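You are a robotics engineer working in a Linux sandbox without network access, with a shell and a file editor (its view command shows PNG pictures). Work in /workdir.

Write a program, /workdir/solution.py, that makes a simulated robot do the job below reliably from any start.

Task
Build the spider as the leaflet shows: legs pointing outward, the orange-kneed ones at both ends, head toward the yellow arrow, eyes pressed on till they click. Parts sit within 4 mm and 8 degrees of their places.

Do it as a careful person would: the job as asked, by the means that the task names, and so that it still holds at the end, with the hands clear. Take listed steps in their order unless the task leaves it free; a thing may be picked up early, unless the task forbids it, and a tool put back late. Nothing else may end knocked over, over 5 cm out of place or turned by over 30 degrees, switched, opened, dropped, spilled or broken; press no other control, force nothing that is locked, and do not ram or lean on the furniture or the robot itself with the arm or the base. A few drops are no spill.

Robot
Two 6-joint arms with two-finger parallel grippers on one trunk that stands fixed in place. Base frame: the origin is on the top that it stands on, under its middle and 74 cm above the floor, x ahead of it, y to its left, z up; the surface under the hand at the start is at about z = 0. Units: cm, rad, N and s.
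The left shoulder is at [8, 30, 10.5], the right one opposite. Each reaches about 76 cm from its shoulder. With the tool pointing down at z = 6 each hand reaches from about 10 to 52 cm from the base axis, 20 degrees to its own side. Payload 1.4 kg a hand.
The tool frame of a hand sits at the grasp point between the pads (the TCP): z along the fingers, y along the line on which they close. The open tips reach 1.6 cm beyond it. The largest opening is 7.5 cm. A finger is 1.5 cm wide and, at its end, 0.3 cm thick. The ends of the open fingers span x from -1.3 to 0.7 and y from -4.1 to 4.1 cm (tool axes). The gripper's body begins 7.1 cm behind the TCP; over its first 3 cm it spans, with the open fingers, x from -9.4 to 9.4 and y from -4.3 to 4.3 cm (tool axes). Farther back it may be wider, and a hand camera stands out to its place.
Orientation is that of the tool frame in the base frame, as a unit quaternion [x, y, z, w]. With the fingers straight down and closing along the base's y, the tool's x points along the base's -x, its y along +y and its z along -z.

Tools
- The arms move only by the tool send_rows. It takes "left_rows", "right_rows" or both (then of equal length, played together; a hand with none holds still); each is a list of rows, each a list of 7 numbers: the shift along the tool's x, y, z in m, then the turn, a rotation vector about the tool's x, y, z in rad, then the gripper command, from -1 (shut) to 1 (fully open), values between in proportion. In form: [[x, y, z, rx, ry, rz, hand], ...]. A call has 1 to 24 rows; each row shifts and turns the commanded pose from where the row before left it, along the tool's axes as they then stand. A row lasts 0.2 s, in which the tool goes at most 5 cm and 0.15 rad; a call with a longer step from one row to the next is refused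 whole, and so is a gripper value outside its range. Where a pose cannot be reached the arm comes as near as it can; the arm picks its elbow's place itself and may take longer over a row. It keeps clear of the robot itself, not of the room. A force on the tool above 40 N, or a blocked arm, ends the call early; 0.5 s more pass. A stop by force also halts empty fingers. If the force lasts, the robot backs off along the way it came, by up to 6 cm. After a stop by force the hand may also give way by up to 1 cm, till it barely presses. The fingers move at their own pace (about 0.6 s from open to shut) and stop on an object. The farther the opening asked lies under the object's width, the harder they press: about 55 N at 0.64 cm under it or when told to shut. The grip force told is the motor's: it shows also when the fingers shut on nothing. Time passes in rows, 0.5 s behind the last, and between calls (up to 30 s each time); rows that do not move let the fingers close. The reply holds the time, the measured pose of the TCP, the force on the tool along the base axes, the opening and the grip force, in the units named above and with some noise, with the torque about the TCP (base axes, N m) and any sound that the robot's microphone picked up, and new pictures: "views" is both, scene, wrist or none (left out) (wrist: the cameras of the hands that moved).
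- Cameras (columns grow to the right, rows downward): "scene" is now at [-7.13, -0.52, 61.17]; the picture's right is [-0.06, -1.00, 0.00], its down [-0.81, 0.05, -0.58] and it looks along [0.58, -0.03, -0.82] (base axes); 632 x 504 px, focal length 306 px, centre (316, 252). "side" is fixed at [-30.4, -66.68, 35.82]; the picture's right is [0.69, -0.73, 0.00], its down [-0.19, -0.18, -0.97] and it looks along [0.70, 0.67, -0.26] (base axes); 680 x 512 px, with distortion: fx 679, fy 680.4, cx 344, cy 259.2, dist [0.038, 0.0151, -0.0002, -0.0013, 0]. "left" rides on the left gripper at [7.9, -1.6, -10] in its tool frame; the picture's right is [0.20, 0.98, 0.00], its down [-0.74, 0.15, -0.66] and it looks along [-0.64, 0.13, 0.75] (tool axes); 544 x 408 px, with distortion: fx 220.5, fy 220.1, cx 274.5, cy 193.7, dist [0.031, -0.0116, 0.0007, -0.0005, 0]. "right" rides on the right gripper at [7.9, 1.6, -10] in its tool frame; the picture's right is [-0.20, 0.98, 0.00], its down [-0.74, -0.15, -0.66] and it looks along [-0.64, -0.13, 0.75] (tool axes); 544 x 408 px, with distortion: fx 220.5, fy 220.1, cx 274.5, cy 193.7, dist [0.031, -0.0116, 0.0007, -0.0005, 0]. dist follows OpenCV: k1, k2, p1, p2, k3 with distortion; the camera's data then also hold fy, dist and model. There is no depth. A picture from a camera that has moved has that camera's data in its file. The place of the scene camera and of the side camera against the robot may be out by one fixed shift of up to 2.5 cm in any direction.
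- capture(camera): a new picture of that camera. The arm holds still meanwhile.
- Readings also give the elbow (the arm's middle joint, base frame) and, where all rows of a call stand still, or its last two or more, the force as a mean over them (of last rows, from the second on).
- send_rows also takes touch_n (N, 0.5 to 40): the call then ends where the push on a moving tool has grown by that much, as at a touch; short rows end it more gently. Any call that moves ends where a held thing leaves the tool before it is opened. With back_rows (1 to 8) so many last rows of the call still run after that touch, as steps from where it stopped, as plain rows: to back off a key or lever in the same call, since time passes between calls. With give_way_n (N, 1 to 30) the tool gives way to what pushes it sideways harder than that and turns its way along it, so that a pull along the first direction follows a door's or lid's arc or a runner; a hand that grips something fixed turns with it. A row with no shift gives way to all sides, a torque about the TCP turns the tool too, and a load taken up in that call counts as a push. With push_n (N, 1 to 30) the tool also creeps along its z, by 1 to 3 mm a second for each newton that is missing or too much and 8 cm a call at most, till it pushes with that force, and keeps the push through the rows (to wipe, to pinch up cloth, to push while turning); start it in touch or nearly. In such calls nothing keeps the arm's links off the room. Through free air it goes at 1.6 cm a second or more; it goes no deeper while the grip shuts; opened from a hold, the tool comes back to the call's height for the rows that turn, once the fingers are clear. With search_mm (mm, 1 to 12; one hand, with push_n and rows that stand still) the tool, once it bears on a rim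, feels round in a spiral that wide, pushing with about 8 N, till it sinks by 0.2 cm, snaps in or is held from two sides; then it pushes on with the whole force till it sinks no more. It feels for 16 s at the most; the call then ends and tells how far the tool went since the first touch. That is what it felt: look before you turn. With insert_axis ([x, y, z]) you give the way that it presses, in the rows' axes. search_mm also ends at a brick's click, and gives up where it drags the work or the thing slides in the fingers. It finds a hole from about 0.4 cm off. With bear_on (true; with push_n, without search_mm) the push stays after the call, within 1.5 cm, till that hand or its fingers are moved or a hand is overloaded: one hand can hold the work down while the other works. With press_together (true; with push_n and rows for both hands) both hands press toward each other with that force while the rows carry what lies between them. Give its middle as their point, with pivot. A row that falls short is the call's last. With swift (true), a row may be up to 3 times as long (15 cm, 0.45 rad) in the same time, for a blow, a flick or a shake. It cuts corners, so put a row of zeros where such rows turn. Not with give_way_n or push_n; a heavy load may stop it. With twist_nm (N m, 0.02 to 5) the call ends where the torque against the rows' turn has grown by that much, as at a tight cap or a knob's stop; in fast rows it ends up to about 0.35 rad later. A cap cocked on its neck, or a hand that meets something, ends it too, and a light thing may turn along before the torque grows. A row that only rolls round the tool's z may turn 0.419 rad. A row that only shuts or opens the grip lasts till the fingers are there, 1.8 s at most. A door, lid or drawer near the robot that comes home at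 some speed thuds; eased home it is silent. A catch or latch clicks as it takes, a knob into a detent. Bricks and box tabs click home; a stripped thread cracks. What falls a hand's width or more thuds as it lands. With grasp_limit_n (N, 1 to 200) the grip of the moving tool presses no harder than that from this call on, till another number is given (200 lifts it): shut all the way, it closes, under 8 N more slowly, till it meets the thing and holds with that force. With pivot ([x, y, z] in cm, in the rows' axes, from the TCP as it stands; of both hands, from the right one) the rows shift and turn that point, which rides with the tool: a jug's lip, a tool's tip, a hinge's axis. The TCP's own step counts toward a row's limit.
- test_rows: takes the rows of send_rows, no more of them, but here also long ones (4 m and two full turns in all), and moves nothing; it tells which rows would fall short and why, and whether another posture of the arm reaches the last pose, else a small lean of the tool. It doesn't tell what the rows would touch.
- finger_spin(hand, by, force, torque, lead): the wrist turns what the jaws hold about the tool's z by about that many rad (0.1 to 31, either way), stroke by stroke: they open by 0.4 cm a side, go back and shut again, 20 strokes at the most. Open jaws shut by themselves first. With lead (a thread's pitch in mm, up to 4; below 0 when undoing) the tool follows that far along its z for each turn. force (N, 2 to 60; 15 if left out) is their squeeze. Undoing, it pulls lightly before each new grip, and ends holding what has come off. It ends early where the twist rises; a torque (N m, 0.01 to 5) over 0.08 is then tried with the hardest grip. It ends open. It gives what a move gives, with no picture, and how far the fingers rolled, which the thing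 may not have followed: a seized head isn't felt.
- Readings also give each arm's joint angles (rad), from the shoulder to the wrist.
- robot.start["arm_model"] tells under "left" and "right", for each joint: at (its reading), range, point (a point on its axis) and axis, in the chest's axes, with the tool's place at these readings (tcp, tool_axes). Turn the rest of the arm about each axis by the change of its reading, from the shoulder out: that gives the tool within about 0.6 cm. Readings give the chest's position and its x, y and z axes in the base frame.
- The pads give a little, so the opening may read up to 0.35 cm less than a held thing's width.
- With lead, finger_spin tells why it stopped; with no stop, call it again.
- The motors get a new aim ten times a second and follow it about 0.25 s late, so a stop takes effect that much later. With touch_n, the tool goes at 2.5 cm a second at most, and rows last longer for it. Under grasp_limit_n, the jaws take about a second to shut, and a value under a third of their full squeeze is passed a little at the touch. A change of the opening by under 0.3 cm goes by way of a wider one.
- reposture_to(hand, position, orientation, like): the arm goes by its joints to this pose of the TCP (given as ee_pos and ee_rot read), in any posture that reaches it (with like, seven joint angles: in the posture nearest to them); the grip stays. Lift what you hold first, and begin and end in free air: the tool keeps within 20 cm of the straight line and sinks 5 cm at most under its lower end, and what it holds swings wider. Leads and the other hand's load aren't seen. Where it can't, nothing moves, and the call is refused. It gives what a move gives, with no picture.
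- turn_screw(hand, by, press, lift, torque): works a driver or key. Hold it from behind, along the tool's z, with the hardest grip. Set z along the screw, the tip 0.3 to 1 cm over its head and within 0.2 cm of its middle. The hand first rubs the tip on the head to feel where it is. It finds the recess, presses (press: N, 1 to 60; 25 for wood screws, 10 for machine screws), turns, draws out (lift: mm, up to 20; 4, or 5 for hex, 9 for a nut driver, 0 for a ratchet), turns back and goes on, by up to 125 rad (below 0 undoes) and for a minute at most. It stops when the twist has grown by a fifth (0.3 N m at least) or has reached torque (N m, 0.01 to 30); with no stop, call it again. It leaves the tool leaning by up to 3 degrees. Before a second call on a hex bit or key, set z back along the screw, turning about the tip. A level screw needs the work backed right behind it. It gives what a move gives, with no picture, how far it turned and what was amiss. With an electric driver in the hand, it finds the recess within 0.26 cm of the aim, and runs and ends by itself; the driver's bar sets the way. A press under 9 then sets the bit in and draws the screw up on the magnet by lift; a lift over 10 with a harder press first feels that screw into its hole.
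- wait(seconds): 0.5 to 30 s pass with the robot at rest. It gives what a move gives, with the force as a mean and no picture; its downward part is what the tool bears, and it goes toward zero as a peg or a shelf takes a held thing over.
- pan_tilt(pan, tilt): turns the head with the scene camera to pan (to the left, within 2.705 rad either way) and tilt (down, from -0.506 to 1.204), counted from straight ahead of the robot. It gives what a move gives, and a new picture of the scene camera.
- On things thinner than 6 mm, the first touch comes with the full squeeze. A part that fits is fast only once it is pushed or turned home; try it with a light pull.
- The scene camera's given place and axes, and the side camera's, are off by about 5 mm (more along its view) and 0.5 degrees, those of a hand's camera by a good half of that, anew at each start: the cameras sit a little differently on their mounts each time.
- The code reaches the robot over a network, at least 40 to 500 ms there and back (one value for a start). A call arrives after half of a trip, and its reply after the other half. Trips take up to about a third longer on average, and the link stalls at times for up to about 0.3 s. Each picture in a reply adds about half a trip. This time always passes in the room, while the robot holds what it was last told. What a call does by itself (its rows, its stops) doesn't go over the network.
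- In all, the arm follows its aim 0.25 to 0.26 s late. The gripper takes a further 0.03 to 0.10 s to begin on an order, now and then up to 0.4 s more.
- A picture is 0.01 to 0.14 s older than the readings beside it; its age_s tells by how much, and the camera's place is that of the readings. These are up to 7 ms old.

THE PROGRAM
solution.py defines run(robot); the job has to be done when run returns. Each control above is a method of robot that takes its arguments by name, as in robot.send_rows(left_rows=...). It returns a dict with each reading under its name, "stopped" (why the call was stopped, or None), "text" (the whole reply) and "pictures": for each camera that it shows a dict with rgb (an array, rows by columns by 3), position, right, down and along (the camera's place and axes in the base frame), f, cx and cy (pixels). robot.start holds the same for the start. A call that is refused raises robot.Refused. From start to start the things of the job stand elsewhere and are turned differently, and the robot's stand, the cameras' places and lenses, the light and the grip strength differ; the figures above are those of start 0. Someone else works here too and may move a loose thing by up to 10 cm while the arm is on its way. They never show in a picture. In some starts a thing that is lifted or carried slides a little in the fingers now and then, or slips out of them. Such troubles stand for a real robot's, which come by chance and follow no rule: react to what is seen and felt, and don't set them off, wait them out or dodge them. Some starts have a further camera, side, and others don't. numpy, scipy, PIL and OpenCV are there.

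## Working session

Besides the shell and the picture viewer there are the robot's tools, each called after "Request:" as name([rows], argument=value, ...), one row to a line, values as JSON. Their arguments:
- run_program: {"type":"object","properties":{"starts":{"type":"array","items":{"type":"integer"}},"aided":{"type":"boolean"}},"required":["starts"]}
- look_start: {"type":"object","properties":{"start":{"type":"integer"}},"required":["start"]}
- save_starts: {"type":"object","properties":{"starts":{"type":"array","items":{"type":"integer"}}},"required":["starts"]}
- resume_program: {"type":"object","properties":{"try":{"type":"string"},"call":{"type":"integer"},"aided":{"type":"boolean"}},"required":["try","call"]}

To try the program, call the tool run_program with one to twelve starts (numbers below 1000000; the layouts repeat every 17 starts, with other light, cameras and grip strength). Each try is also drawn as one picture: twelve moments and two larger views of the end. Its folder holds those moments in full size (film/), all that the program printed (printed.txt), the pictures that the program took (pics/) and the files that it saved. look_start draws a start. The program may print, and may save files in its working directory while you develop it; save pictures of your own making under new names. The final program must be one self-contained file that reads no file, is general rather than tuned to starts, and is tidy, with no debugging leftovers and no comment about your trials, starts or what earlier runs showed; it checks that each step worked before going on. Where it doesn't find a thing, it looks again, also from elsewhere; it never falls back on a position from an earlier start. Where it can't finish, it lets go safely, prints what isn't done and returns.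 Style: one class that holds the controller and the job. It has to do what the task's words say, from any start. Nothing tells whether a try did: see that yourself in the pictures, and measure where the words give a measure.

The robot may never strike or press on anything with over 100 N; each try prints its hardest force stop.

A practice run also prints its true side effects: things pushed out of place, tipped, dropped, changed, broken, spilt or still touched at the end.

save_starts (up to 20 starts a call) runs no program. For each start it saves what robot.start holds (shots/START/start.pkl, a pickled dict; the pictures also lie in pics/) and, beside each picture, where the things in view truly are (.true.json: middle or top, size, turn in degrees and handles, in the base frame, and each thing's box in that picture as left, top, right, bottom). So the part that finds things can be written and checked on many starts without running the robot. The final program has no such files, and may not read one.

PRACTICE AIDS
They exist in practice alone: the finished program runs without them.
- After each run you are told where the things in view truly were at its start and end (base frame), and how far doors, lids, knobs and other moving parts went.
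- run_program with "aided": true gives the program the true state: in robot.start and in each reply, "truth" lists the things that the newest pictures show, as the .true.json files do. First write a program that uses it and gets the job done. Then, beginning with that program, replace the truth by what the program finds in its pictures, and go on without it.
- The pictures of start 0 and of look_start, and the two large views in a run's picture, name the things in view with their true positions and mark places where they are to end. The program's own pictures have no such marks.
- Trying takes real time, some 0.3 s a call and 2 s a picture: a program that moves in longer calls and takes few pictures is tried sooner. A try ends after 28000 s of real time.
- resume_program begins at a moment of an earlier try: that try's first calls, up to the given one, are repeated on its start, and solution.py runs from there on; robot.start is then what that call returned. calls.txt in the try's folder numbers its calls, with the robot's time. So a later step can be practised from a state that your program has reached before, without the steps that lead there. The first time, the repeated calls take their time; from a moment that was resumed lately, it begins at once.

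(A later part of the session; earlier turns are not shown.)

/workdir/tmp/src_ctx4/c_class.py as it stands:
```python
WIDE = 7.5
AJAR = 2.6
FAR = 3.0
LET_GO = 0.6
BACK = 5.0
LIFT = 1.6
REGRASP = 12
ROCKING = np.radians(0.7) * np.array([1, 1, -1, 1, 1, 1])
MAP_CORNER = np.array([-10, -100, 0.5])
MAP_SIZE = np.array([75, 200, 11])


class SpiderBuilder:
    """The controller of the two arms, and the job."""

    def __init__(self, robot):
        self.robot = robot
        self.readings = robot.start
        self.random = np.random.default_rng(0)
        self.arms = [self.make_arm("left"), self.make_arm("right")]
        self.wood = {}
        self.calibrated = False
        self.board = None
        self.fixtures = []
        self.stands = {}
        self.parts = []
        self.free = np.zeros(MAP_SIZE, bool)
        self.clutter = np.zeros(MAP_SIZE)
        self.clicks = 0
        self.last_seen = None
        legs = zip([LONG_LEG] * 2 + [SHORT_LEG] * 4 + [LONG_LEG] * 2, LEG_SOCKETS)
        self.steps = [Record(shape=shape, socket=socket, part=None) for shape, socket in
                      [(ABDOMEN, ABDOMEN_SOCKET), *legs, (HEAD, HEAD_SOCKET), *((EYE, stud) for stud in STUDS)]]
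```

View /workdir/tmp/a.png

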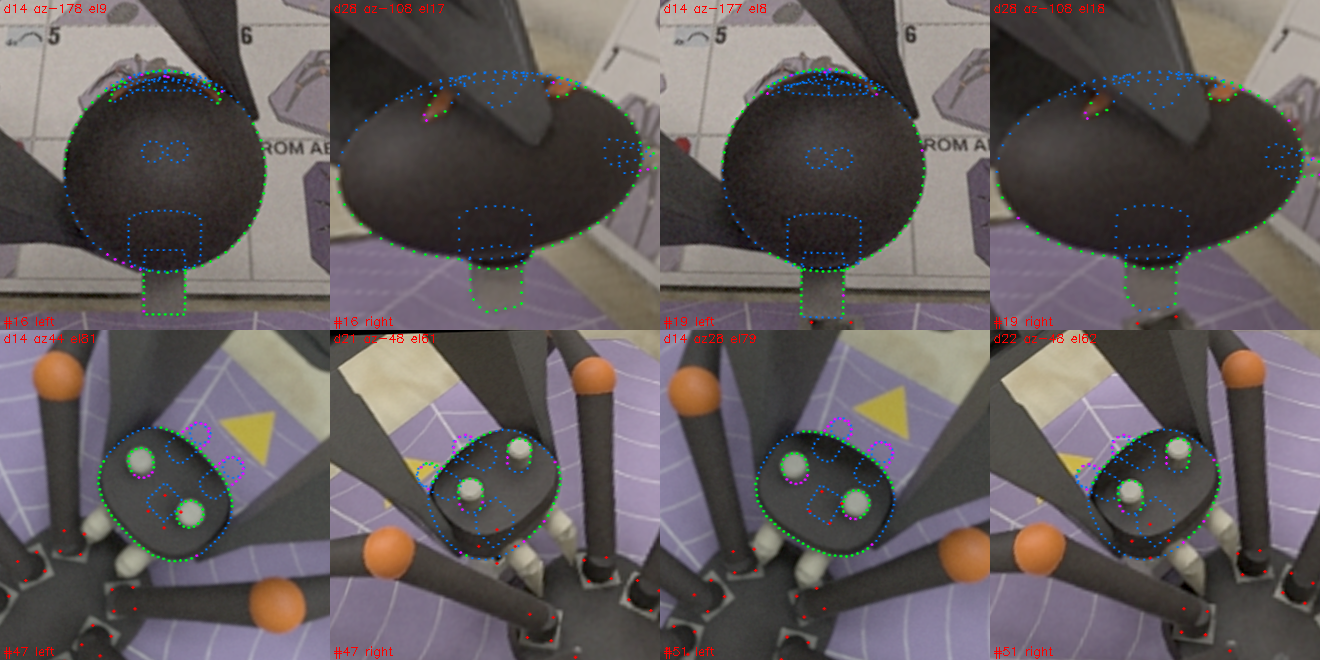

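```bash
cd /workdir/src; wc -l *.py; cat build.sh; cat a_head.py b_shapes.py
```

```text
   109 a_head.py
   114 b2_models.py
   107 b_shapes.py
    35 c_class.py
   276 d_vision.py
   371 e_motion.py
   237 f_parts.py
   107 g_plan.py
   281 h_job.py
    56 x_collect.py
    50 x_dev.py
    29 x_map.py
    17 x_res0.py
    14 x_survey.py
    61 x_t.py
     4 z_run.py
  1868 total
#!/bin/bash
# build.sh tail.py : dev build; build.sh : final build
cd /workdir/src
if [ -n "$1" ]; then cat a_head.py b_shapes.py b2_models.py [c-h]_*.py $1 > ../solution.py
else cat a_head.py b_shapes.py b2_models.py [c-h]_*.py z_run.py | grep -v '#DEV' > ../solution.py; fi
python -m py_compile ../solution.py
"""Builds the spider prop: abdomen, eight legs, head and two eyes, in the leaflet's order.

The web printed on the board is the yardstick by which both arms and their cameras are
calibrated. Parts are found by fitting their shapes to pictures from several sides: where they lie,
in the fingers above their socket, and once they are let go. Poses are 4x4 matrices in the base
frame and lengths are in cm.
"""
from itertools import islice
from types import SimpleNamespace as Record

import cv2
import numpy as np
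from scipy import ndimage
from scipy.optimize import least_squares
from scipy.spatial import ConvexHull
from scipy.spatial.distance import cdist
from scipy.spatial.transform import Rotation

PALE, DARK, RED, ORANGE, YELLOW, PURPLE, WOOD, UNSEEN = range(8)
UP = np.array([0, 0, 1.0])
norm = np.linalg.norm


# ---------------------------------------------------------------------------------- geometry

def frame(rot=np.eye(3), pos=(0, 0, 0)):
    rot, pos = np.asarray(rot, float), np.asarray(pos, float)
    pose = np.zeros(np.broadcast_shapes(rot.shape[:-2], pos.shape[:-1]) + (4, 4))
    pose[..., :3, :3], pose[..., :3, 3], pose[..., 3, 3] = rot, pos, 1
    return pose


def shift(x=0, y=0, z=0):
    return frame(pos=np.stack(np.broadcast_arrays(x, y, z), -1))


def twist(vector):
    """The pose for a shift and a rotation vector, given as six numbers."""
    vector = np.asarray(vector, float)
    rot = Rotation.from_rotvec(vector[..., 3:].reshape(-1, 3)).as_matrix()
    return frame(rot.reshape(vector.shape[:-1] + (3, 3)), vector[..., :3])


def untwist(pose):
    return np.concatenate([pose[..., :3, 3], Rotation.from_matrix(pose[..., :3, :3]).as_rotvec()], -1)


def turn(axis, degrees):
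    return twist(np.multiply.outer(np.radians(degrees), np.eye(6)[3 + "xyz".index(axis)]))


def inverse(pose):
    back = np.swapaxes(pose[..., :3, :3], -1, -2)
    return frame(back, -(back @ pose[..., :3, 3:])[..., 0])


def moved(pose, points):
    """Points, or spheres as x, y, z and radius, carried along by one pose or by many."""
    points = np.atleast_2d(points)
    out = np.empty(pose.shape[:-2] + points.shape)
    out[..., :3] = points[:, :3] @ np.swapaxes(pose[..., :3, :3], -1, -2) + pose[..., None, :3, 3]
    out[..., 3:] = points[:, 3:]
    return out


def unit(vectors):
    return vectors / np.maximum(norm(vectors, axis=-1, keepdims=True), 1e-9)


def pointing(z, y=(0.001, 1, 0.002)):
    """The orientation with the given z axis whose y axis is nearest to the given one."""
    z = unit(np.asarray(z, float))
    x = unit(np.cross(y, z))
    return np.stack([x, np.cross(z, x), z], -1)


def angle(a, b):
    return np.degrees(np.arccos(np.clip((unit(a) * unit(b)).sum(-1), -1, 1)))


def lattice(*axes):
    return np.stack(np.meshgrid(*axes, indexing="ij"), -1).reshape(-1, len(axes)).astype(float)


def directions(count):
    """Unit vectors spread evenly over the sphere."""
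    z, around = 1 - (2 * np.arange(count) + 1) / count, np.arange(count) * np.pi * (3 - 5 ** 0.5)
    return np.c_[np.sqrt(1 - z * z) * np.cos(around), np.sqrt(1 - z * z) * np.sin(around), z]


def trace(origin, rays, things):
    """What each unit ray meets first: the numbers of the thing and of its solid, and its colour."""
    depth = np.full(len(rays), np.inf)
    found = np.tile([-1, -1, WOOD], (len(rays), 1))
    for i, (pose, solids) in enumerate(things):
        start, ways = (origin - pose[:3, 3]) @ pose[:3, :3], rays @ pose[:3, :3]
        offsets = np.array([s.centre for s in solids]) - start
        reach = (offsets ** 2).sum(1) - np.array([s.radius for s in solids]) ** 2
        near = np.maximum(ways @ offsets.T, 0) ** 2 > reach
        for j in np.flatnonzero(near.any(0)):
            rows, planes = np.flatnonzero(near[:, j]), solids[j].planes
            slope = ways[rows] @ planes[:, :3].T + 1e-12
            cross = -(planes[:, :3] @ start + planes[:, 3]) / slope
            enter = np.where(slope < 0, cross, 0).max(1)
            hit = (enter < np.where(slope > 0, cross, np.inf).min(1)) & (enter < depth[rows])
            depth[rows[hit]], found[rows[hit]] = enter[hit], (i, j, solids[j].colour)
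    return found.T


# ------------------------------------------------------------------------------------ shapes

def solid(colour, *points):
    """The convex hull of some points."""
    hull = ConvexHull(np.vstack(points))
    corners = hull.points[hull.vertices]
    centre = (corners.min(0) + corners.max(0)) / 2
    return Record(colour=colour, corners=corners, centre=centre, radius=norm(corners - centre, axis=1).max(),
                  planes=np.unique(hull.equations.round(5), axis=0), faces=hull.points[hull.simplices],
                  normals=hull.equations[:, :3])


def block(colour, pose, half):
    return solid(colour, moved(pose, lattice(*[(-size, size) for size in half])))


def ball(centre, radii, count=70):
    return centre + directions(count) * radii


def oval(a, b, z, y=0, power=2, count=24):
    around = np.arange(count) * 2 * np.pi / count
    rim = np.c_[np.cos(around), np.sin(around)]
    return np.c_[rim / norm(rim, power, axis=1, keepdims=True) * (a, b) + (0, y), np.full(count, z)]


def square(half, z):
    return lattice([-half, half], [-half, half], [z])


def rod(a, b, radius_a, radius_b):
    way = np.subtract(b, a)
    ends = np.r_[oval(radius_a, radius_a, 0, count=16), oval(radius_b, radius_b, norm(way), count=16)]
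    return moved(frame(pointing(way), a), ends)


def beads(a, b, radius_a, radius_b, count):
    return np.linspace([*a, radius_a], [*b, radius_b], count)


BOARD_TOP = 1.6
BOARD_RIM = np.vstack([lattice([-15, 15], [-11.5, 11.5]), lattice([-10.5, 10.5], [-16, 16])])
LEG_SOCKETS = [shift(side * x, y, 5.2) @ turn("z", 90 - side * (90 - heading))
               for x, y, heading in ((1.66, 3.01, 52.5), (2.12, 1.04, 17), (2.12, -1.04, -17), (1.66, -3.01, -52.5))
               for side in (1, -1)]
ABDOMEN_SOCKET = shift(0, 9.9, 3.45)
HEAD_SOCKET = shift(0, -7, 3.65)
STUDS = [shift(1.16, 0, 2.62), shift(-1.16, 0, 2.62)]
BOARD_SOLIDS = [
    solid(PURPLE, *(np.c_[BOARD_RIM, np.full(8, z)] for z in (0, BOARD_TOP))),
    solid(DARK, oval(3.2, 4.5, BOARD_TOP, power=2.3), oval(3.3, 4.6, 4.2, power=2.3), oval(3, 4.3, 5.05, power=2.3)),
    *(solid(UNSEEN, moved(socket, np.r_[square(0.76, 0), square(0.76, -0.2)])) for socket in LEG_SOCKETS),
    solid(UNSEEN, moved(ABDOMEN_SOCKET, np.r_[square(1.08, 0), square(1.08, -2)])),
    solid(UNSEEN, moved(HEAD_SOCKET, np.r_[square(0.97, 0), square(0.97, -2)]))]
STAND_SOCKETS = shift(0, np.array([-6.3, -2.1, 2.1, 6.3]), 4.8)
STAND_BOXES = {side: [(np.eye(4), (16, 8.5, 1.2)), (np.eye(4), (1.7, 8.5, 3)), (np.eye(4), (1, 7.3, 4.8)),
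                      (shift(-10, 3.9 * side), (1.5, 1.5, 3.2))] for side in (1, -1)}
STAND_SOLIDS = {side: [block(WOOD, *box) for box in boxes] for side, boxes in STAND_BOXES.items()}

# A finger in sections: z, least x, greatest x and thickness, in the tool's axes.
FINGER = np.array([[1.6, -0.4, 0.3, 0.2], [1.2, -0.9, 0.6, 0.3], [0.6, -1.6, 0.65, 0.45], [0, -2.1, 0.75, 0.55],
                   [-1, -3, 0.8, 0.9], [-2, -3.8, 0.8, 1.35], [-3, -5, 0.8, 1.75], [-4, -6.5, 0.8, 2.15],
                   [-5, -8.8, 0.8, 2.45], [-6, -9.4, 0.8, 2.55], [-7.6, -9.4, 0.8, 2.55]])
HAND_SOLIDS = [solid(DARK, lattice([-9.6, 1], [-4.7, 4.7], [-10, -5.9])),
               solid(DARK, rod((-4.4, 0, -9), (-4.4, 0, -21), 3.2, 4.5))]
CAMERA_SOLIDS = [solid(DARK, rod((-2, 0, -12), (11, 0, -11), 1.5, 4))]
HAND_SPHERES = np.vstack([lattice([-8.2, -5.6, -3, -0.4], [-3.2, 0, 3.2], [-7.8], [2.3]),
                          lattice([-8.2], [-3, 0, 3], [-9.8], [2.1]),
                          beads((-4.4, 0, -11), (-4.4, 0, -14), 3.7, 3.9, 2)])
FOOT_SPHERES = lattice([-2.5, 2.5], [-9, -4.5, 4.5, 9], [0], [4.9])


def finger_solids(side):
    corners = [lattice([low, high], [0, side * thick], [z]) for z, low, high, thick in FINGER]
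    return [solid(DARK, *corners[:7]), solid(DARK, *corners[6:])]


def finger_spheres():
    """Spheres that fill the finger on the +y side when it is shut, with more to spare toward its root."""
    rows = []
    for z, low, high, thick in FINGER:
        half, spare = thick / 2, np.clip(-0.08 * z, 0, 0.4)
        rows.append(beads((low + half, half + spare, min(z, 1.5)), (high - half, half + spare, min(z, 1.5)),
                          half + spare, half + spare, 2 if z > 1.5 else 4))
    return np.vstack(rows)


def web_lines():
    """Points on the printed web and the way in which its threads run there."""
    threads = []
    along = np.linspace(0.15, 0.85, 5)
    for spoke in np.radians(np.arange(15, 360, 30)):
        threads.append(np.outer(np.arange(4.7, 17, 0.75), [np.cos(spoke), np.sin(spoke)]))
        around = spoke + np.radians(30) * along
        sag = 1 - 0.019 * np.sin(np.pi * along) - 0.212 * along * (1 - along)
        threads += [(3.6 + 2.25 * ring) * np.c_[sag * np.cos(around), sag * np.sin(around)] for ring in range(1, 7)]
    threads = [np.c_[thread * (1, 32 / 30), np.full(len(thread), BOARD_TOP)] for thread in threads]
    points, ways = np.vstack(threads), np.vstack([np.gradient(thread, axis=0) for thread in threads])
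    inside = beyond_board(points) < -0.4
    return points[inside], unit(ways[inside])


def beyond_board(points):
    x, y = np.abs(points[..., 0]), np.abs(points[..., 1])
    return np.max([x - 15, y - 16, (x + y - 26.5) / 2 ** 0.5], axis=0)
```

```bash
cd /workdir/src; cat b2_models.py c_class.py d_vision.py
```

```text
LEVEL_LINES = turn("z", np.arange(0, 180, 15))[:, :3, 0]


def pinches(centre, across, width, depths, cost=0.0, step=7.5):
    """Poses of the tool that pinch a point along a line, from all round; each with its width and its cost."""
    around = frame(pointing(across, (0.001, 0, 1)), centre) @ turn("x", [90, -90])[:, None] @ turn("y", np.arange(0, 360, step))
    return [(pose @ shift(depth / 8, 0, depth - 1.6), width, cost + 1.5 * (depths[0] - depth))
            for pose in around.reshape(-1, 4, 4) for depth in depths]


def make_shape(name, solids, spheres, centre, peg, rests, grasps, spins=(0,), lift=3.2):
    """A kind of part, with its origin where it meets its seat. It can lie with any of its rests pointing down."""
    poses, widths, costs = map(np.array, zip(*grasps))
    hand = np.concatenate([moved(poses @ shift(0, side * (widths / 2 + spare), -back), FINGER_SPHERES * (1, side, 1, 1))
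                           for side in (1, -1) for spare, back in ((0.15, 0), (0.5, 2))] + [moved(poses, HAND_SPHERES)], 1)
    clear = np.ones(len(poses), bool)
    for piece in solids:
        owners, inside = np.repeat(np.arange(len(poses)), hand.shape[1]), hand.reshape(-1, 4)
        for plane in np.random.default_rng(0).permutation(piece.planes):
            behind = inside[:, :3] @ plane[:3] + plane[3] < 0.9 * inside[:, 3]
            owners, inside = owners[behind], inside[behind]
        clear[owners] = False
    corners = np.vstack([s.corners for s in solids])
    rests = inverse(frame(pointing(-np.array(rests, float), (0.002, 1, 0.0001))))
    bulk = lattice(*(np.arange(low - 1.2, high + 1.3, 0.33) for low, high in zip(corners.min(0), corners.max(0))))
    outside = (cdist(bulk, spheres[:, :3]) - spheres[:, 3]).min(1)
    bulk, outside = bulk[outside < 1.3], outside[outside < 1.3]
    picks = np.random.default_rng(0)
    core = picks.choice(bulk[outside < -0.15], 600)
    core = core[np.any([(core @ s.planes[:, :3].T + s.planes[:, 3]).max(1) < -0.2 for s in solids if s.colour != PALE], axis=0)]
    lies = rests if rests[:, 2, 2].max() > 0.9 else np.r_[rests, [shift(z=-corners[:, 2].min())] * 4]
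    return Record(name=name, bulk=bulk, core=core[:50], halo=picks.choice(bulk[np.abs(outside - 0.7) < 0.1], 50), lies=lies,
                  solids=solids, spheres=spheres, centre=np.array(centre, float), peg=peg, lift=lift, corners=corners,
                  colour=solids[0].colour, radius=norm(corners - centre, axis=1).max(), spins=turn("z", spins),
                  rests=shift(z=-moved(rests, corners)[..., 2].min(1)) @ rests,
                  grasps=poses[clear], widths=widths[clear], costs=costs[clear])


def peg_solid(half, length=1.6):
    return solid(PALE, square(half, 0), square(half, -length))


def leg_shape(name, colour, knee, ankle, foot):
    hip, knee, ankle, foot = (np.array([x, 0, z]) for x, z in ((0, 0.92), knee, ankle, (foot, -3.4)))
    solids = [solid(DARK, rod((0, 0, 0), (0, 0, 1.25), 0.62, 0.6)), solid(DARK, rod(hip, knee, 0.61, 0.61)),
              solid(colour, ball(knee, 0.77)), solid(DARK, rod(knee, ankle, 0.62, 0.5)), solid(colour, ball(ankle, 0.6)),
              solid(DARK, rod(ankle, foot, 0.5, 0.21), ball(foot, 0.21, 20)), peg_solid(0.39, 1.42)]
    spheres = np.r_[beads((0, 0, -1), (0, 0, 0.2), 0.5, 0.6, 3), beads(hip, knee, 0.65, 0.75, 9),
                    beads(knee, ankle, 0.7, 0.6, 8)[1:], beads(ankle, foot, 0.55, 0.25, 9)[1:]]
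    grasps = []
    for a, b, share, cost in ((hip, knee, 0.45, 0), (hip, knee, 0.65, 0.6), (knee, ankle, 0.35, 3)):
        for roll in range(-75, 91, 15):
            across = Rotation.from_rotvec(np.radians(roll) * unit(b - a)).apply([0, 1, 0])
            grasps += pinches(a + share * (b - a), across, 1.2, (1.3, 0.45), cost + abs(roll) / 15, 15)
    return make_shape(name, solids, spheres, (knee[0], 0, 2.5), 1.42, [(0.03, 1, 0), (0.03, -1, 0)], grasps)


def abdomen_shape():
    centre, radii = np.array([0, 0, 2.94]), np.array([2.88, 4.81, 2.8])
    solids = [solid(DARK, ball(centre, radii, 300)), solid(DARK, oval(1.13, 1.13, 0), oval(1.13, 1.13, 1.2)), peg_solid(0.63)]
    for mirror in np.array([[1, 1, 1], [-1, 1, 1]]):
        solids.append(solid(PALE, rod((0.5, 4.2, 2.77), (0.5, 5.6, 2.57), 0.42, 0.17) * mirror))
        for apex, half, slope in ((-0.8, 1.32, 0.91), (1.06, 1.63, 0.77), (2.83, 1.32, 0.86)):
            x, back = lattice(np.linspace(0, half, 5), [0, 0.63]).T
            flat = np.c_[x, apex - back - slope * x]
            chevron = np.c_[flat, radii[2] * np.sqrt(1 - ((flat / radii[:2]) ** 2).sum(1)) + 0.03] * mirror
            solids.append(solid(ORANGE, centre + chevron, centre + 0.97 * chevron))
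    spheres = np.r_[[[0, y, 2.94, r] for y, r in ((0, 2.88), (1.6, 2.62), (-1.6, 2.62), (2.9, 1.93), (-2.9, 1.93), (5, 0.8))],
                    beads((0, 0, -1), (0, 0, 0.6), 0.75, 1.2, 3)]
    rolled = {roll: np.array([np.cos(np.radians(roll)), 0, np.sin(np.radians(roll))]) for roll in range(-90, 211, 15)}
    grasps = sum((pinches(centre, rolled[roll], 5.7, (2, 0.9), abs(roll) / 45) for roll in range(-75, 91, 15)), [])
    grasps += sum((pinches(centre + (0, y, 0), rolled[roll], 5.4, (0.9,), 4) for roll in (75, 90, 105) for y in (-2.1, 2.1)), [])
    return make_shape("abdomen", solids, spheres, centre, 1.6, [rolled[roll] for roll in (-90, *range(-30, 211, 30))], grasps)


def head_shape():
    rings = ((1.35, 0), (2.3, 0.77), (2.42, 2.08), (2.17, 2.62))
    solids = [solid(DARK, *(oval(a, 0.8 * a, z, power=2.6) for a, z in rings)), peg_solid(0.52)]
    spheres = [beads((0, 0, -1.1), (0, 0, -0.3), 0.62, 0.7, 2)]
    for mirror in np.array([[1, 1, 1], [-1, 1, 1]]):
        root, bend, tip, stud = mirror * np.array([(0.92, -1.4, 1.37), (0.94, -2.78, 0.73), (0.88, -3.28, -0.88), STUDS[0][:3, 3]])
        solids += [solid(PALE, rod(root, bend, 0.47, 0.47)), solid(PALE, rod(bend, tip, 0.41, 0.06)),
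                   solid(PALE, stud + np.r_[oval(0.4, 0.4, -0.2), oval(0.4, 0.4, 0.73), oval(0.3, 0.3, 0.85)])]
        spheres += [lattice([1.15 * mirror[0]], [-0.62, 0.62], [1.38], [1.25]), [[*stud[:2], 3.1, 0.45]],
                    beads(root, bend, 0.5, 0.5, 3)[1:], beads(bend, tip, 0.5, 0.15, 4)[1:]]
    centre = (0, 0, 1.5)
    grasps = (pinches(centre, (1, 0, 0), 4.75, (1.2, 0.6)) + pinches((0, 0, 2), (0, 1, 0), 3.8, (0.45,))
              + pinches(centre, (1, 0.5, 0), 4.65, (1.2, 0.6), 2) + pinches(centre, (1, -0.5, 0), 4.65, (1.2, 0.6), 2)
              + pinches((0, 0, -0.9), (1, 0, 0), 1.05, (0.6,), 4) + pinches((0, 0, -0.9), (0, 1, 0), 1.05, (0.6,), 4))
    grasps += sum((pinches(stud[:3, 3] + 0.6 * UP, across, 0.78, (0.35,), 25) for stud in STUDS for across in LEVEL_LINES), [])
    rests = [(0, 0, -1), (0, -0.23, -0.97), (0, 0.87, -0.48), (0, 1, -0.08), (0, 0.5, 0.86), (0, -0.5, 0.86),
             (1, 0, -0.1), (-1, 0, -0.1), (0.8, 0, -0.6), (-0.8, 0, -0.6)]
    return make_shape("head", solids, np.vstack(spheres), centre, 1.6, rests, grasps)


def eye_shape():
    dome = [oval(0.83 * np.cos(a), 0.83 * np.cos(a), 1.16 + 0.78 * np.sin(a)) for a in np.radians([0, 20, 40, 60, 78])]
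    spins = np.arange(0, 360, 30)
    grasps = sum((pinches((0, 0, 1.05), across, 1.62, (0.45,)) for across in LEVEL_LINES), [])
    grasps += pinches((0, 0, 0.95), (0, 0, 1), 1.9, (0.5,), 4)
    solids = [solid(RED, oval(0.83, 0.83, 0), *dome), solid(DARK, oval(0.42, 0.42, -0.01), oval(0.42, 0.42, 0.01))]
    return make_shape("eye", solids, beads((0, 0, 0.7), (0, 0, 1.1), 0.85, 0.85, 2),
                      (0, 0, 0.95), 0.85, [(0, 0, -1), (0.45, 0, -1), (1, 0, 0.17), (0.27, 0, 1)], grasps, spins, lift=5.2)


FINGER_SOLIDS = {side: finger_solids(side) for side in (1, -1)}
FINGER_SPHERES = finger_spheres()
WEB_POINTS, WEB_WAYS = web_lines()
LONG_LEG = leg_shape("long leg", ORANGE, (4.92, 5.6), (10.47, 2.68), 13.72)
SHORT_LEG = leg_shape("short leg", PALE, (3.92, 4.42), (8.38, 2.1), 11.03)
LEGS = (LONG_LEG, SHORT_LEG)
ABDOMEN, HEAD, EYE = abdomen_shape(), head_shape(), eye_shape()


WIDE = 7.5
AJAR = 2.6
FAR = 3.0
LET_GO = 0.6
BACK = 5.0
REGRASP = 12
HOVER = 0.45
ROCKING = np.radians(1.1) * np.array([1, 1, -1, 1, 1, 1])
MAP_CORNER = np.array([-10, -100, 0.5])
MAP_SIZE = np.array([75, 200, 11])


class SpiderBuilder:
    """The controller of the two arms, and the job."""

    def __init__(self, robot):
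        self.robot = robot
        self.readings = robot.start
        self.troubles = (RuntimeError, ValueError, robot.Refused)
        self.random = np.random.default_rng(0)
        self.arms = [self.make_arm("left"), self.make_arm("right")]
        self.wood = {}
        self.calibrated = False
        self.board = None
        self.fixtures = []
        self.stands = {}
        self.parts = []
        self.free = np.zeros(MAP_SIZE, bool)
        self.clutter = np.zeros(MAP_SIZE)
        self.clicks = self.setbacks = 0
        self.last_seen = None
        legs = zip([LONG_LEG] * 2 + [SHORT_LEG] * 4 + [LONG_LEG] * 2, LEG_SOCKETS)
        self.steps = [Record(shape=shape, socket=socket, part=None, clicked=False) for shape, socket in
                      [(ABDOMEN, ABDOMEN_SOCKET), *legs, (HEAD, HEAD_SOCKET), *((EYE, stud) for stud in STUDS)]]

    # ---------------------------------------------------------------------------- pictures

    def colours(self, view):
        """Sorts the pixels by colour, judged against the table's wood as this camera has seen it so far."""
        image = cv2.GaussianBlur(view.rgb.astype(np.float32), (0, 0), 0.7) + 4
        image[[0, -1]] = image[:, [0, -1]] = 1
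        table = self.at(image, self.project(view, lattice(np.arange(5, 55, 1.5), np.arange(-60, 61, 1.5), [0])))
        r, g, b = table.T
        table = table[(g > 1.1 * b) & (g < 1.6 * b) & (np.abs(r / g - 1.05) < 0.14) & (g > 70)]
        seen = self.wood.setdefault(view.camera, [])
        if len(table) > 150:
            seen.append(np.percentile(table, 60, axis=0))
        wood = np.median(seen[-9:], axis=0) if seen else np.array([135, 128, 104])
        r, g, b = (image / wood * (1.06, 1, 0.81)).transpose(2, 0, 1)
        hue = (g - b) / np.maximum(r - b, 1e-3)
        hollow = r < 0.62 * cv2.morphologyEx(r, cv2.MORPH_CLOSE, np.ones((17, 17)))
        vivid = (np.minimum(g, b) < 0.55 * r) & (r > np.where(hue < 0.17, 0.28, 0.36)) & ~hollow
        woody = (g > 1.11 * b) & (np.abs(r / g - 1.06) < 0.13)
        purple = (b > 1.1 * g) & (b > 0.97 * r) & (b > 0.48)
        lit = 1.0 * (woody & (g > 0.27))
        light = (cv2.blur(g * lit, (25, 25)) + 0.02) / (cv2.blur(lit, (25, 25)) + 0.02)
        dark = g < np.where(woody, np.clip(0.6 * light, 0.29, 0.4), 0.57)
        red = vivid & (hue < 0.17)
        red |= (cv2.dilate(red.astype(np.uint8), np.ones((15, 15))) > 0) & (r > 1.75 * g) & (hue < 0.17)
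        tests = [red, vivid & (hue < 0.55), vivid, purple, dark, woody]
        labels = np.select(tests, [RED, ORANGE, YELLOW, PURPLE, DARK, WOOD], PALE).astype(np.uint8)
        labels[[0, -1]] = labels[:, [0, -1]] = UNSEEN
        return labels

    @staticmethod
    def distort(view, a, b):
        k1, k2, p1, p2, k3 = view.dist
        r2 = np.minimum(a * a + b * b, 3.5)
        gain = 1 + r2 * (k1 + r2 * (k2 + r2 * k3))
        return a * gain + 2 * p1 * a * b + p2 * (r2 + 2 * a * a), b * gain + p1 * (r2 + 2 * b * b) + 2 * p2 * a * b

    def project(self, view, points):
        local = (points - view.pose[:3, 3]) @ view.pose[:3, :3]
        slope = np.clip(local[..., :2] / np.maximum(local[..., 2:], 1e-3), -5, 5)
        return np.stack(self.distort(view, slope[..., 0], slope[..., 1]), -1) * view.focal + view.centre

    def rays(self, view, pixels):
        slope = wanted = (pixels - view.centre) / view.focal
        for _ in range(3):
            slope = slope + wanted - np.stack(self.distort(view, *slope.T), -1)
        return unit(np.c_[slope, np.ones(len(slope))]) @ view.pose[:3, :3].T

    @staticmethod
    def at(image, pixels):
        """The nearest pixels' values; beyond the picture, those of its rim."""
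        index = np.rint(pixels).astype(int)
        return image[np.clip(index[..., 1], 0, image.shape[0] - 1), np.clip(index[..., 0], 0, image.shape[1] - 1)]

    @staticmethod
    def between(image, pixels):
        return ndimage.map_coordinates(image, [pixels[..., 1], pixels[..., 0]], np.float32, order=1, mode="nearest")

    def covered(self, view, things, step=4):
        """The mask of the pixels in which some things show, a little widened."""
        height, width = view.labels.shape
        columns, rows = np.arange(step / 2, width, step), np.arange(step / 2, height, step)
        hit = trace(view.pose[:3, 3], self.rays(view, lattice(columns, rows)), things)[0] >= 0
        mask = cv2.dilate(hit.reshape(len(columns), -1).T.astype(np.uint8), np.ones((3, 3)))
        return cv2.resize(mask, (width, height), interpolation=cv2.INTER_NEAREST) > 0

    def arm_things(self, arm, camera):
        """An arm as it now stands in a camera's way."""
        tool, spine = self.tool(arm), self.spine(arm, self.posture(arm))
        links = list(zip(spine, spine[1:], (4.8, 5.5, 5.5, 5.5)))[:2 if arm.name == camera else 4]
        return [(tool, HAND_SOLIDS + (CAMERA_SOLIDS if arm.name != camera else [])),
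                *((tool @ shift(y=side * self.opening(arm) / 2), FINGER_SOLIDS[side]) for side in (1, -1)),
                (np.eye(4), [solid(UNSEEN, ball(a, radius, 24), ball(b, radius, 24)) for a, b, radius in links])]

    def robot_things(self, camera):
        return [thing for arm in self.arms for thing in self.arm_things(arm, camera)]

    def make_view(self, camera, picture, pose):
        view = Record(camera=camera, pose=pose, play=0.1, rgb=np.asarray(picture["rgb"]), robot=self.robot_things(camera),
                      focal=np.array([picture["f"], picture.get("fy", picture["f"])]),
                      centre=np.array([picture["cx"], picture["cy"]]), dist=picture.get("dist", np.zeros(5)))
        view.labels = self.colours(view)
        grey = cv2.GaussianBlur(view.rgb[..., 1].astype(np.float32), (0, 0), 0.7)
        view.grain = 0.8 + 3 * np.median(np.abs(np.diff(grey))[view.labels[:, 1:] != DARK])
        view.clear = np.where(self.covered(view, view.robot), np.uint8(UNSEEN), view.labels)
        return view

    @staticmethod
    def camera_pose(picture):
        axes = np.array([picture["right"], picture["down"], picture["along"]]).T
        return frame(Rotation.from_matrix(axes).as_matrix(), picture["position"])

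    def look(self, arm):
        """A picture from a hand's camera. Where it shows the web, that tells where the hand truly is."""
        picture = self.robot.capture(camera=arm.name)["pictures"][arm.name]
        read = self.joints(arm, arm.seat @ self.camera_pose(picture) @ inverse(arm.given_mount))
        arm.read = read
        view = self.make_view(arm.name, picture, self.tool(arm) @ arm.mount)
        board, threads = self.sight_web(view, rough=not self.calibrated and len(arm.sightings) < 6)
        if board is not None:
            from_board = inverse(board) @ view.pose
            if threads > 120 and not self.calibrated:
                arm.sightings.append((read, from_board))
                self.calibrate()
            view.pose, view.play = self.board @ from_board, 0.03
            arm.slack = np.nan_to_num(self.joints(arm, view.pose @ inverse(arm.mount)) - read - arm.bias)
            view.robot = self.robot_things(arm.name)
        view.read = read  #DEV
        return view

    # ----------------------------------------------------------------------------- fitting

    def climb(self, score, poses, spread, centre=(0, 0, 0), rounds=14, keep=1, trials=400):
        """Improves poses by random steps about a point of theirs, dropping the worse ones on the way."""
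        values, pivot = score(poses), frame(pos=centre)
        for size, count in zip(np.geomspace(1, 0.12, rounds), np.geomspace(len(poses), min(keep, len(poses)), rounds)):
            steps = self.random.normal(size=(len(poses), max(trials // len(poses), 6), 6)) * spread * size
            steps *= self.random.random(steps.shape) < 0.6
            tried = (poses @ pivot)[:, None] @ twist(steps) @ inverse(pivot)
            got = score(tried.reshape(-1, 4, 4)).reshape(len(poses), -1)
            better = got.max(1) > values
            poses = np.where(better[:, None, None], tried[np.arange(len(poses)), got.argmax(1)], poses)
            values = np.maximum(values, got.max(1))
            order = np.argsort(-values)[:round(count)]
            poses, values = poses[order], values[order]
        return poses, values

    @staticmethod
    def peak(strength, guide, offsets):
        """Along each row: where the strength peaks next to the guide's greatest value, and that value."""
        rows, last = np.arange(len(guide)), len(offsets) - 2
        index = np.clip((guide * np.exp(-0.7 * (offsets / offsets[-1]) ** 2)).argmax(1), 1, last)
        value = guide[rows, index]
        for _ in range(2):
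            near = strength[rows[:, None], index[:, None] + [-1, 0, 1]]
            index = np.clip(index + near.argmax(1) - 1, 1, last)
        before, top, after = (strength[rows, index + k] for k in (-1, 0, 1))
        fine = np.clip(0.5 * (before - after) / np.minimum(before - 2 * top + after, -1e-6), -1, 1)
        return offsets[index] + fine * (offsets[1] - offsets[0]), value

    def adjust(self, pose, matches, expected, doubt, scale, centre=(0, 0, 0)):
        """The pose that lays points on the lines in which they were seen, held to an expected pose by its doubt;
        and by how many pixels each picture has to slide for that, within its play."""
        pivot = frame(pos=centre)
        slopes, gaps, doubt = [], [], list(doubt)
        for own, (view, points, normals, offsets, play) in zip(np.eye(len(matches)), matches):
            pixels = self.project(view, moved(pose, points))
            nudged = self.project(view, moved(pose @ frame(pos=np.eye(3) * 1e-3), points))
            slope = ((nudged - pixels) * normals).sum(-1).T / 1e-3
            slopes.append(np.c_[slope, np.cross(points - centre, slope), np.kron(own, normals)])
            gaps.append(offsets)
            doubt += [play, play]
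        slopes, gaps, hold = np.vstack(slopes), np.concatenate(gaps), np.diag(1 / np.square(doubt))
        back = np.r_[untwist(inverse(pose @ pivot) @ expected @ pivot), np.zeros(2 * len(matches))]
        step = np.zeros(len(back))
        for width in (8 * scale, 4 * scale, 2 * scale, scale, scale):
            weighted = slopes.T / (1 + ((gaps - slopes @ step) / width) ** 2)
            step = np.linalg.solve(weighted @ slopes + hold, weighted @ gaps + hold @ back)
        return pose @ pivot @ twist(step[:6]) @ inverse(pivot), step[6:].reshape(-1, 2)

    # --------------------------------------------------------------- board and calibration

    def board_score(self, view):
        """A function that tells how well poses of the board explain a picture's colours."""
        points = lattice(np.arange(-21, 22, 1.5), np.arange(-21, 22, 1.5), [BOARD_TOP])
        points += self.random.uniform(-0.7, 0.7, points.shape) * (1, 1, 0)
        points = points[norm(points[:, :2], axis=1) > 7]
        worth = np.zeros((len(points), 8))
        worth[:, PURPLE] = np.where(beyond_board(points) < 0, 1, -1)
        worth[:, WOOD] = np.where(beyond_board(points) < 0, -1, 0)
        body = np.r_[oval(2.9, 4.2, 4, count=16), oval(0.5, 2, 5, count=8)]
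        arrow = lattice([-0.5, 0, 0.5], [-13.2, -13.7, -14.2], [BOARD_TOP])
        marks = np.zeros((len(body) + len(arrow), 8))
        marks[:, PURPLE], marks[:len(body), DARK], marks[len(body):, YELLOW] = -1, 1, 4
        points, worth = np.r_[points, body, arrow], np.r_[worth, marks]
        return lambda poses: worth[np.arange(len(points)), self.at(view.clear, self.project(view, moved(poses, points)))].sum(-1)

    def sight_web(self, view, rough):
        """The board's pose as this picture shows it, or None, and on how many points of the web that rests."""
        purple = cv2.blur((view.clear == PURPLE).astype(np.float32), (7, 7)) > 0.5
        purple &= cv2.dilate(np.isin(view.clear, (DARK, UNSEEN, YELLOW)).astype(np.uint8), np.ones((7, 7))) == 0
        if purple.sum() < 3000:
            return None, 0
        green = np.log(view.rgb[..., 1].astype(np.float32) + 10)
        ridges = cv2.GaussianBlur(green, (0, 0), 0.8) - cv2.GaussianBlur(green, (0, 0), 2.5)
        starts, doubt = [self.board], np.repeat([0.2, 0.007], 3)
        if rough:
            outline = self.board_score(view)
            soft = cv2.GaussianBlur(np.clip(ridges, -0.02, 0.04) * purple, (0, 0), 1.3)
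            poses, _ = self.climb(outline, np.tile(self.board, (12, 1, 1)), [3, 3, 1, 0.04, 0.04, 0.08], keep=6)
            starts, _ = self.climb(
                lambda tried: outline(tried) + 40 * self.at(soft, self.project(view, moved(tried, WEB_POINTS))).sum(-1),
                np.repeat(poses, 4, axis=0), [0.5, 0.5, 0.6, 0.025, 0.025, 0.025], rounds=20, keep=3)
            doubt = np.repeat([2, 0.1], 3)
        for start in starts:
            board = start
            for reach in (5, 4, 3, 2, 2):
                pixels = self.project(view, moved(board, WEB_POINTS))
                shown = self.at(purple, pixels)
                if shown.sum() < 50:
                    break
                pixels, points = pixels[shown], WEB_POINTS[shown]
                ways = unit(self.project(view, moved(board, points + 0.05 * WEB_WAYS[shown])) - pixels)
                normals, offsets = ways[:, ::-1] * (-1, 1), np.arange(-reach, reach + 0.1, 0.5)
                across = pixels[:, None] + offsets[:, None] * normals[:, None]
                profile = np.mean([self.between(ridges, across + k * ways[:, None]) for k in range(-2, 3)], axis=0)
                gaps, height = self.peak(profile, profile, offsets)
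                good = height > 0.012
                match = view, points[good], normals[good], gaps[good], 1e-3
                board, _ = self.adjust(board, [match], start, doubt, reach / 8)
            else:
                exact = good & (np.abs(gaps) < 0.7)
                if exact.mean() > 0.72:
                    return board, exact.sum()
        return None, 0

    def calibrate(self):
        """Finds the board's place and each arm's joint offsets, seat and camera mount from all sightings of the web."""
        sighted = [(arm, *map(np.array, zip(*arm.sightings))) for arm in self.arms if arm.sightings]
        usual = np.r_[np.radians([1, 1, 1, 3, 3, 3]), np.repeat([0.3, 0.006, 0.6], 3), 0.012, 0.012]

        def misfit(values, tolerance):
            self.board, errors = shift(*values[:2]) @ turn("z", values[2]), []
            for (arm, read, from_board), own in zip(sighted, values[3:].reshape(len(sighted), -1)):
                arm.bias, arm.mount = own[:6].copy(), arm.given_mount @ twist(own[6:12])
                arm.seat = frame(pos=arm.base) @ twist([*own[12:], 0]) @ frame(pos=-arm.base)
                camera = self.forward(arm, read + arm.bias) @ arm.mount
                error = (untwist(inverse(camera) @ self.board @ from_board) / np.repeat([0.06, 0.002], 3)).ravel()
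                errors += [np.sign(error) * tolerance * np.sqrt(np.log1p((error / tolerance) ** 2)), own / usual]
            return np.concatenate(errors)

        values = np.r_[self.board[:2, 3], np.degrees(untwist(self.board)[5]), np.zeros(len(usual) * len(sighted))]
        for tolerance in (100, 3):
            values = least_squares(misfit, values, max_nfev=4, x_scale="jac", args=(tolerance,)).x
        misfit(values, 3)

    def find_board(self):
        """Where the scene camera shows the board and its arrow, or None."""
        picture = self.robot.capture(camera="scene")["pictures"]["scene"]
        view = self.make_view("scene", picture, self.camera_pose(picture))
        xs, ys = np.arange(5, 65), np.arange(-75, 76)
        purple = self.at(view.clear, self.project(view, lattice(xs, ys, [BOARD_TOP]))) == PURPLE
        share = ndimage.uniform_filter(purple.reshape(len(xs), -1).astype(float), 29, mode="constant")
        i, j = np.unravel_index(share.argmax(), share.shape)
        poses = shift(xs[i], ys[j]) @ turn("z", np.arange(0, 360, 7.5))
        score = self.board_score(view)
        board = self.climb(score, poses, [2, 2, 0.5, 0, 0, 0.08])[0][0]
        board = self.climb(score, board @ turn("z", [0, 90, 180, 270] * 3), [1, 1, 1, 0, 0, 0.04])[0][0]
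        arrow = moved(board, lattice(np.arange(-2, 2.1, 0.4), np.arange(-16, -12, 0.4), [BOARD_TOP]))
        if share.max() > 0.3 and (self.at(view.labels, self.project(view, arrow)) == YELLOW).sum() > 5:
            return shift(z=-board[2, 3]) @ board
        return None

    def get_bearings(self):
        """Finds the board, turning the head and swinging the arms aside if need be, and calibrates both arms on it."""
        for pan, swing in ((0, 0), (0, 0.7), (0.6, 0.9), (-0.6, 0.9), (0.6, -0.5), (-0.6, -0.5)):
            self.readings = self.robot.pan_tilt(pan=pan, tilt=0.95)
            for arm in self.arms:
                arm.sightings = []
                self.follow(arm, [self.rest(arm) + np.eye(6)[0] * swing * arm.side])
            self.board = self.find_board()
            if self.board is None:
                continue
            for arm in sorted(self.arms, key=lambda arm: norm(arm.base - self.board[:3, 3])):
                postures = [self.rest(arm)]
                while len(arm.sightings) < 10 and len(postures) < len(arm.sightings) + 7:
                    self.face(arm, self.board[:3, 3], 24, steep=(48, 90),
                              merit=lambda q: 2 * np.minimum(cdist(q, postures).min(1), 1.1))
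                    self.look(arm)
                    postures.append(self.posture(arm))
                self.park(arm)
            self.calibrated = min(len(arm.sightings) for arm in self.arms) > 4
            if self.calibrated:
                self.fixtures = [block(UNSEEN, *box) for box in self.robot_boxes(plate=0.4)]
                return
        raise RuntimeError("the board with its yellow arrow is not to be seen")
```

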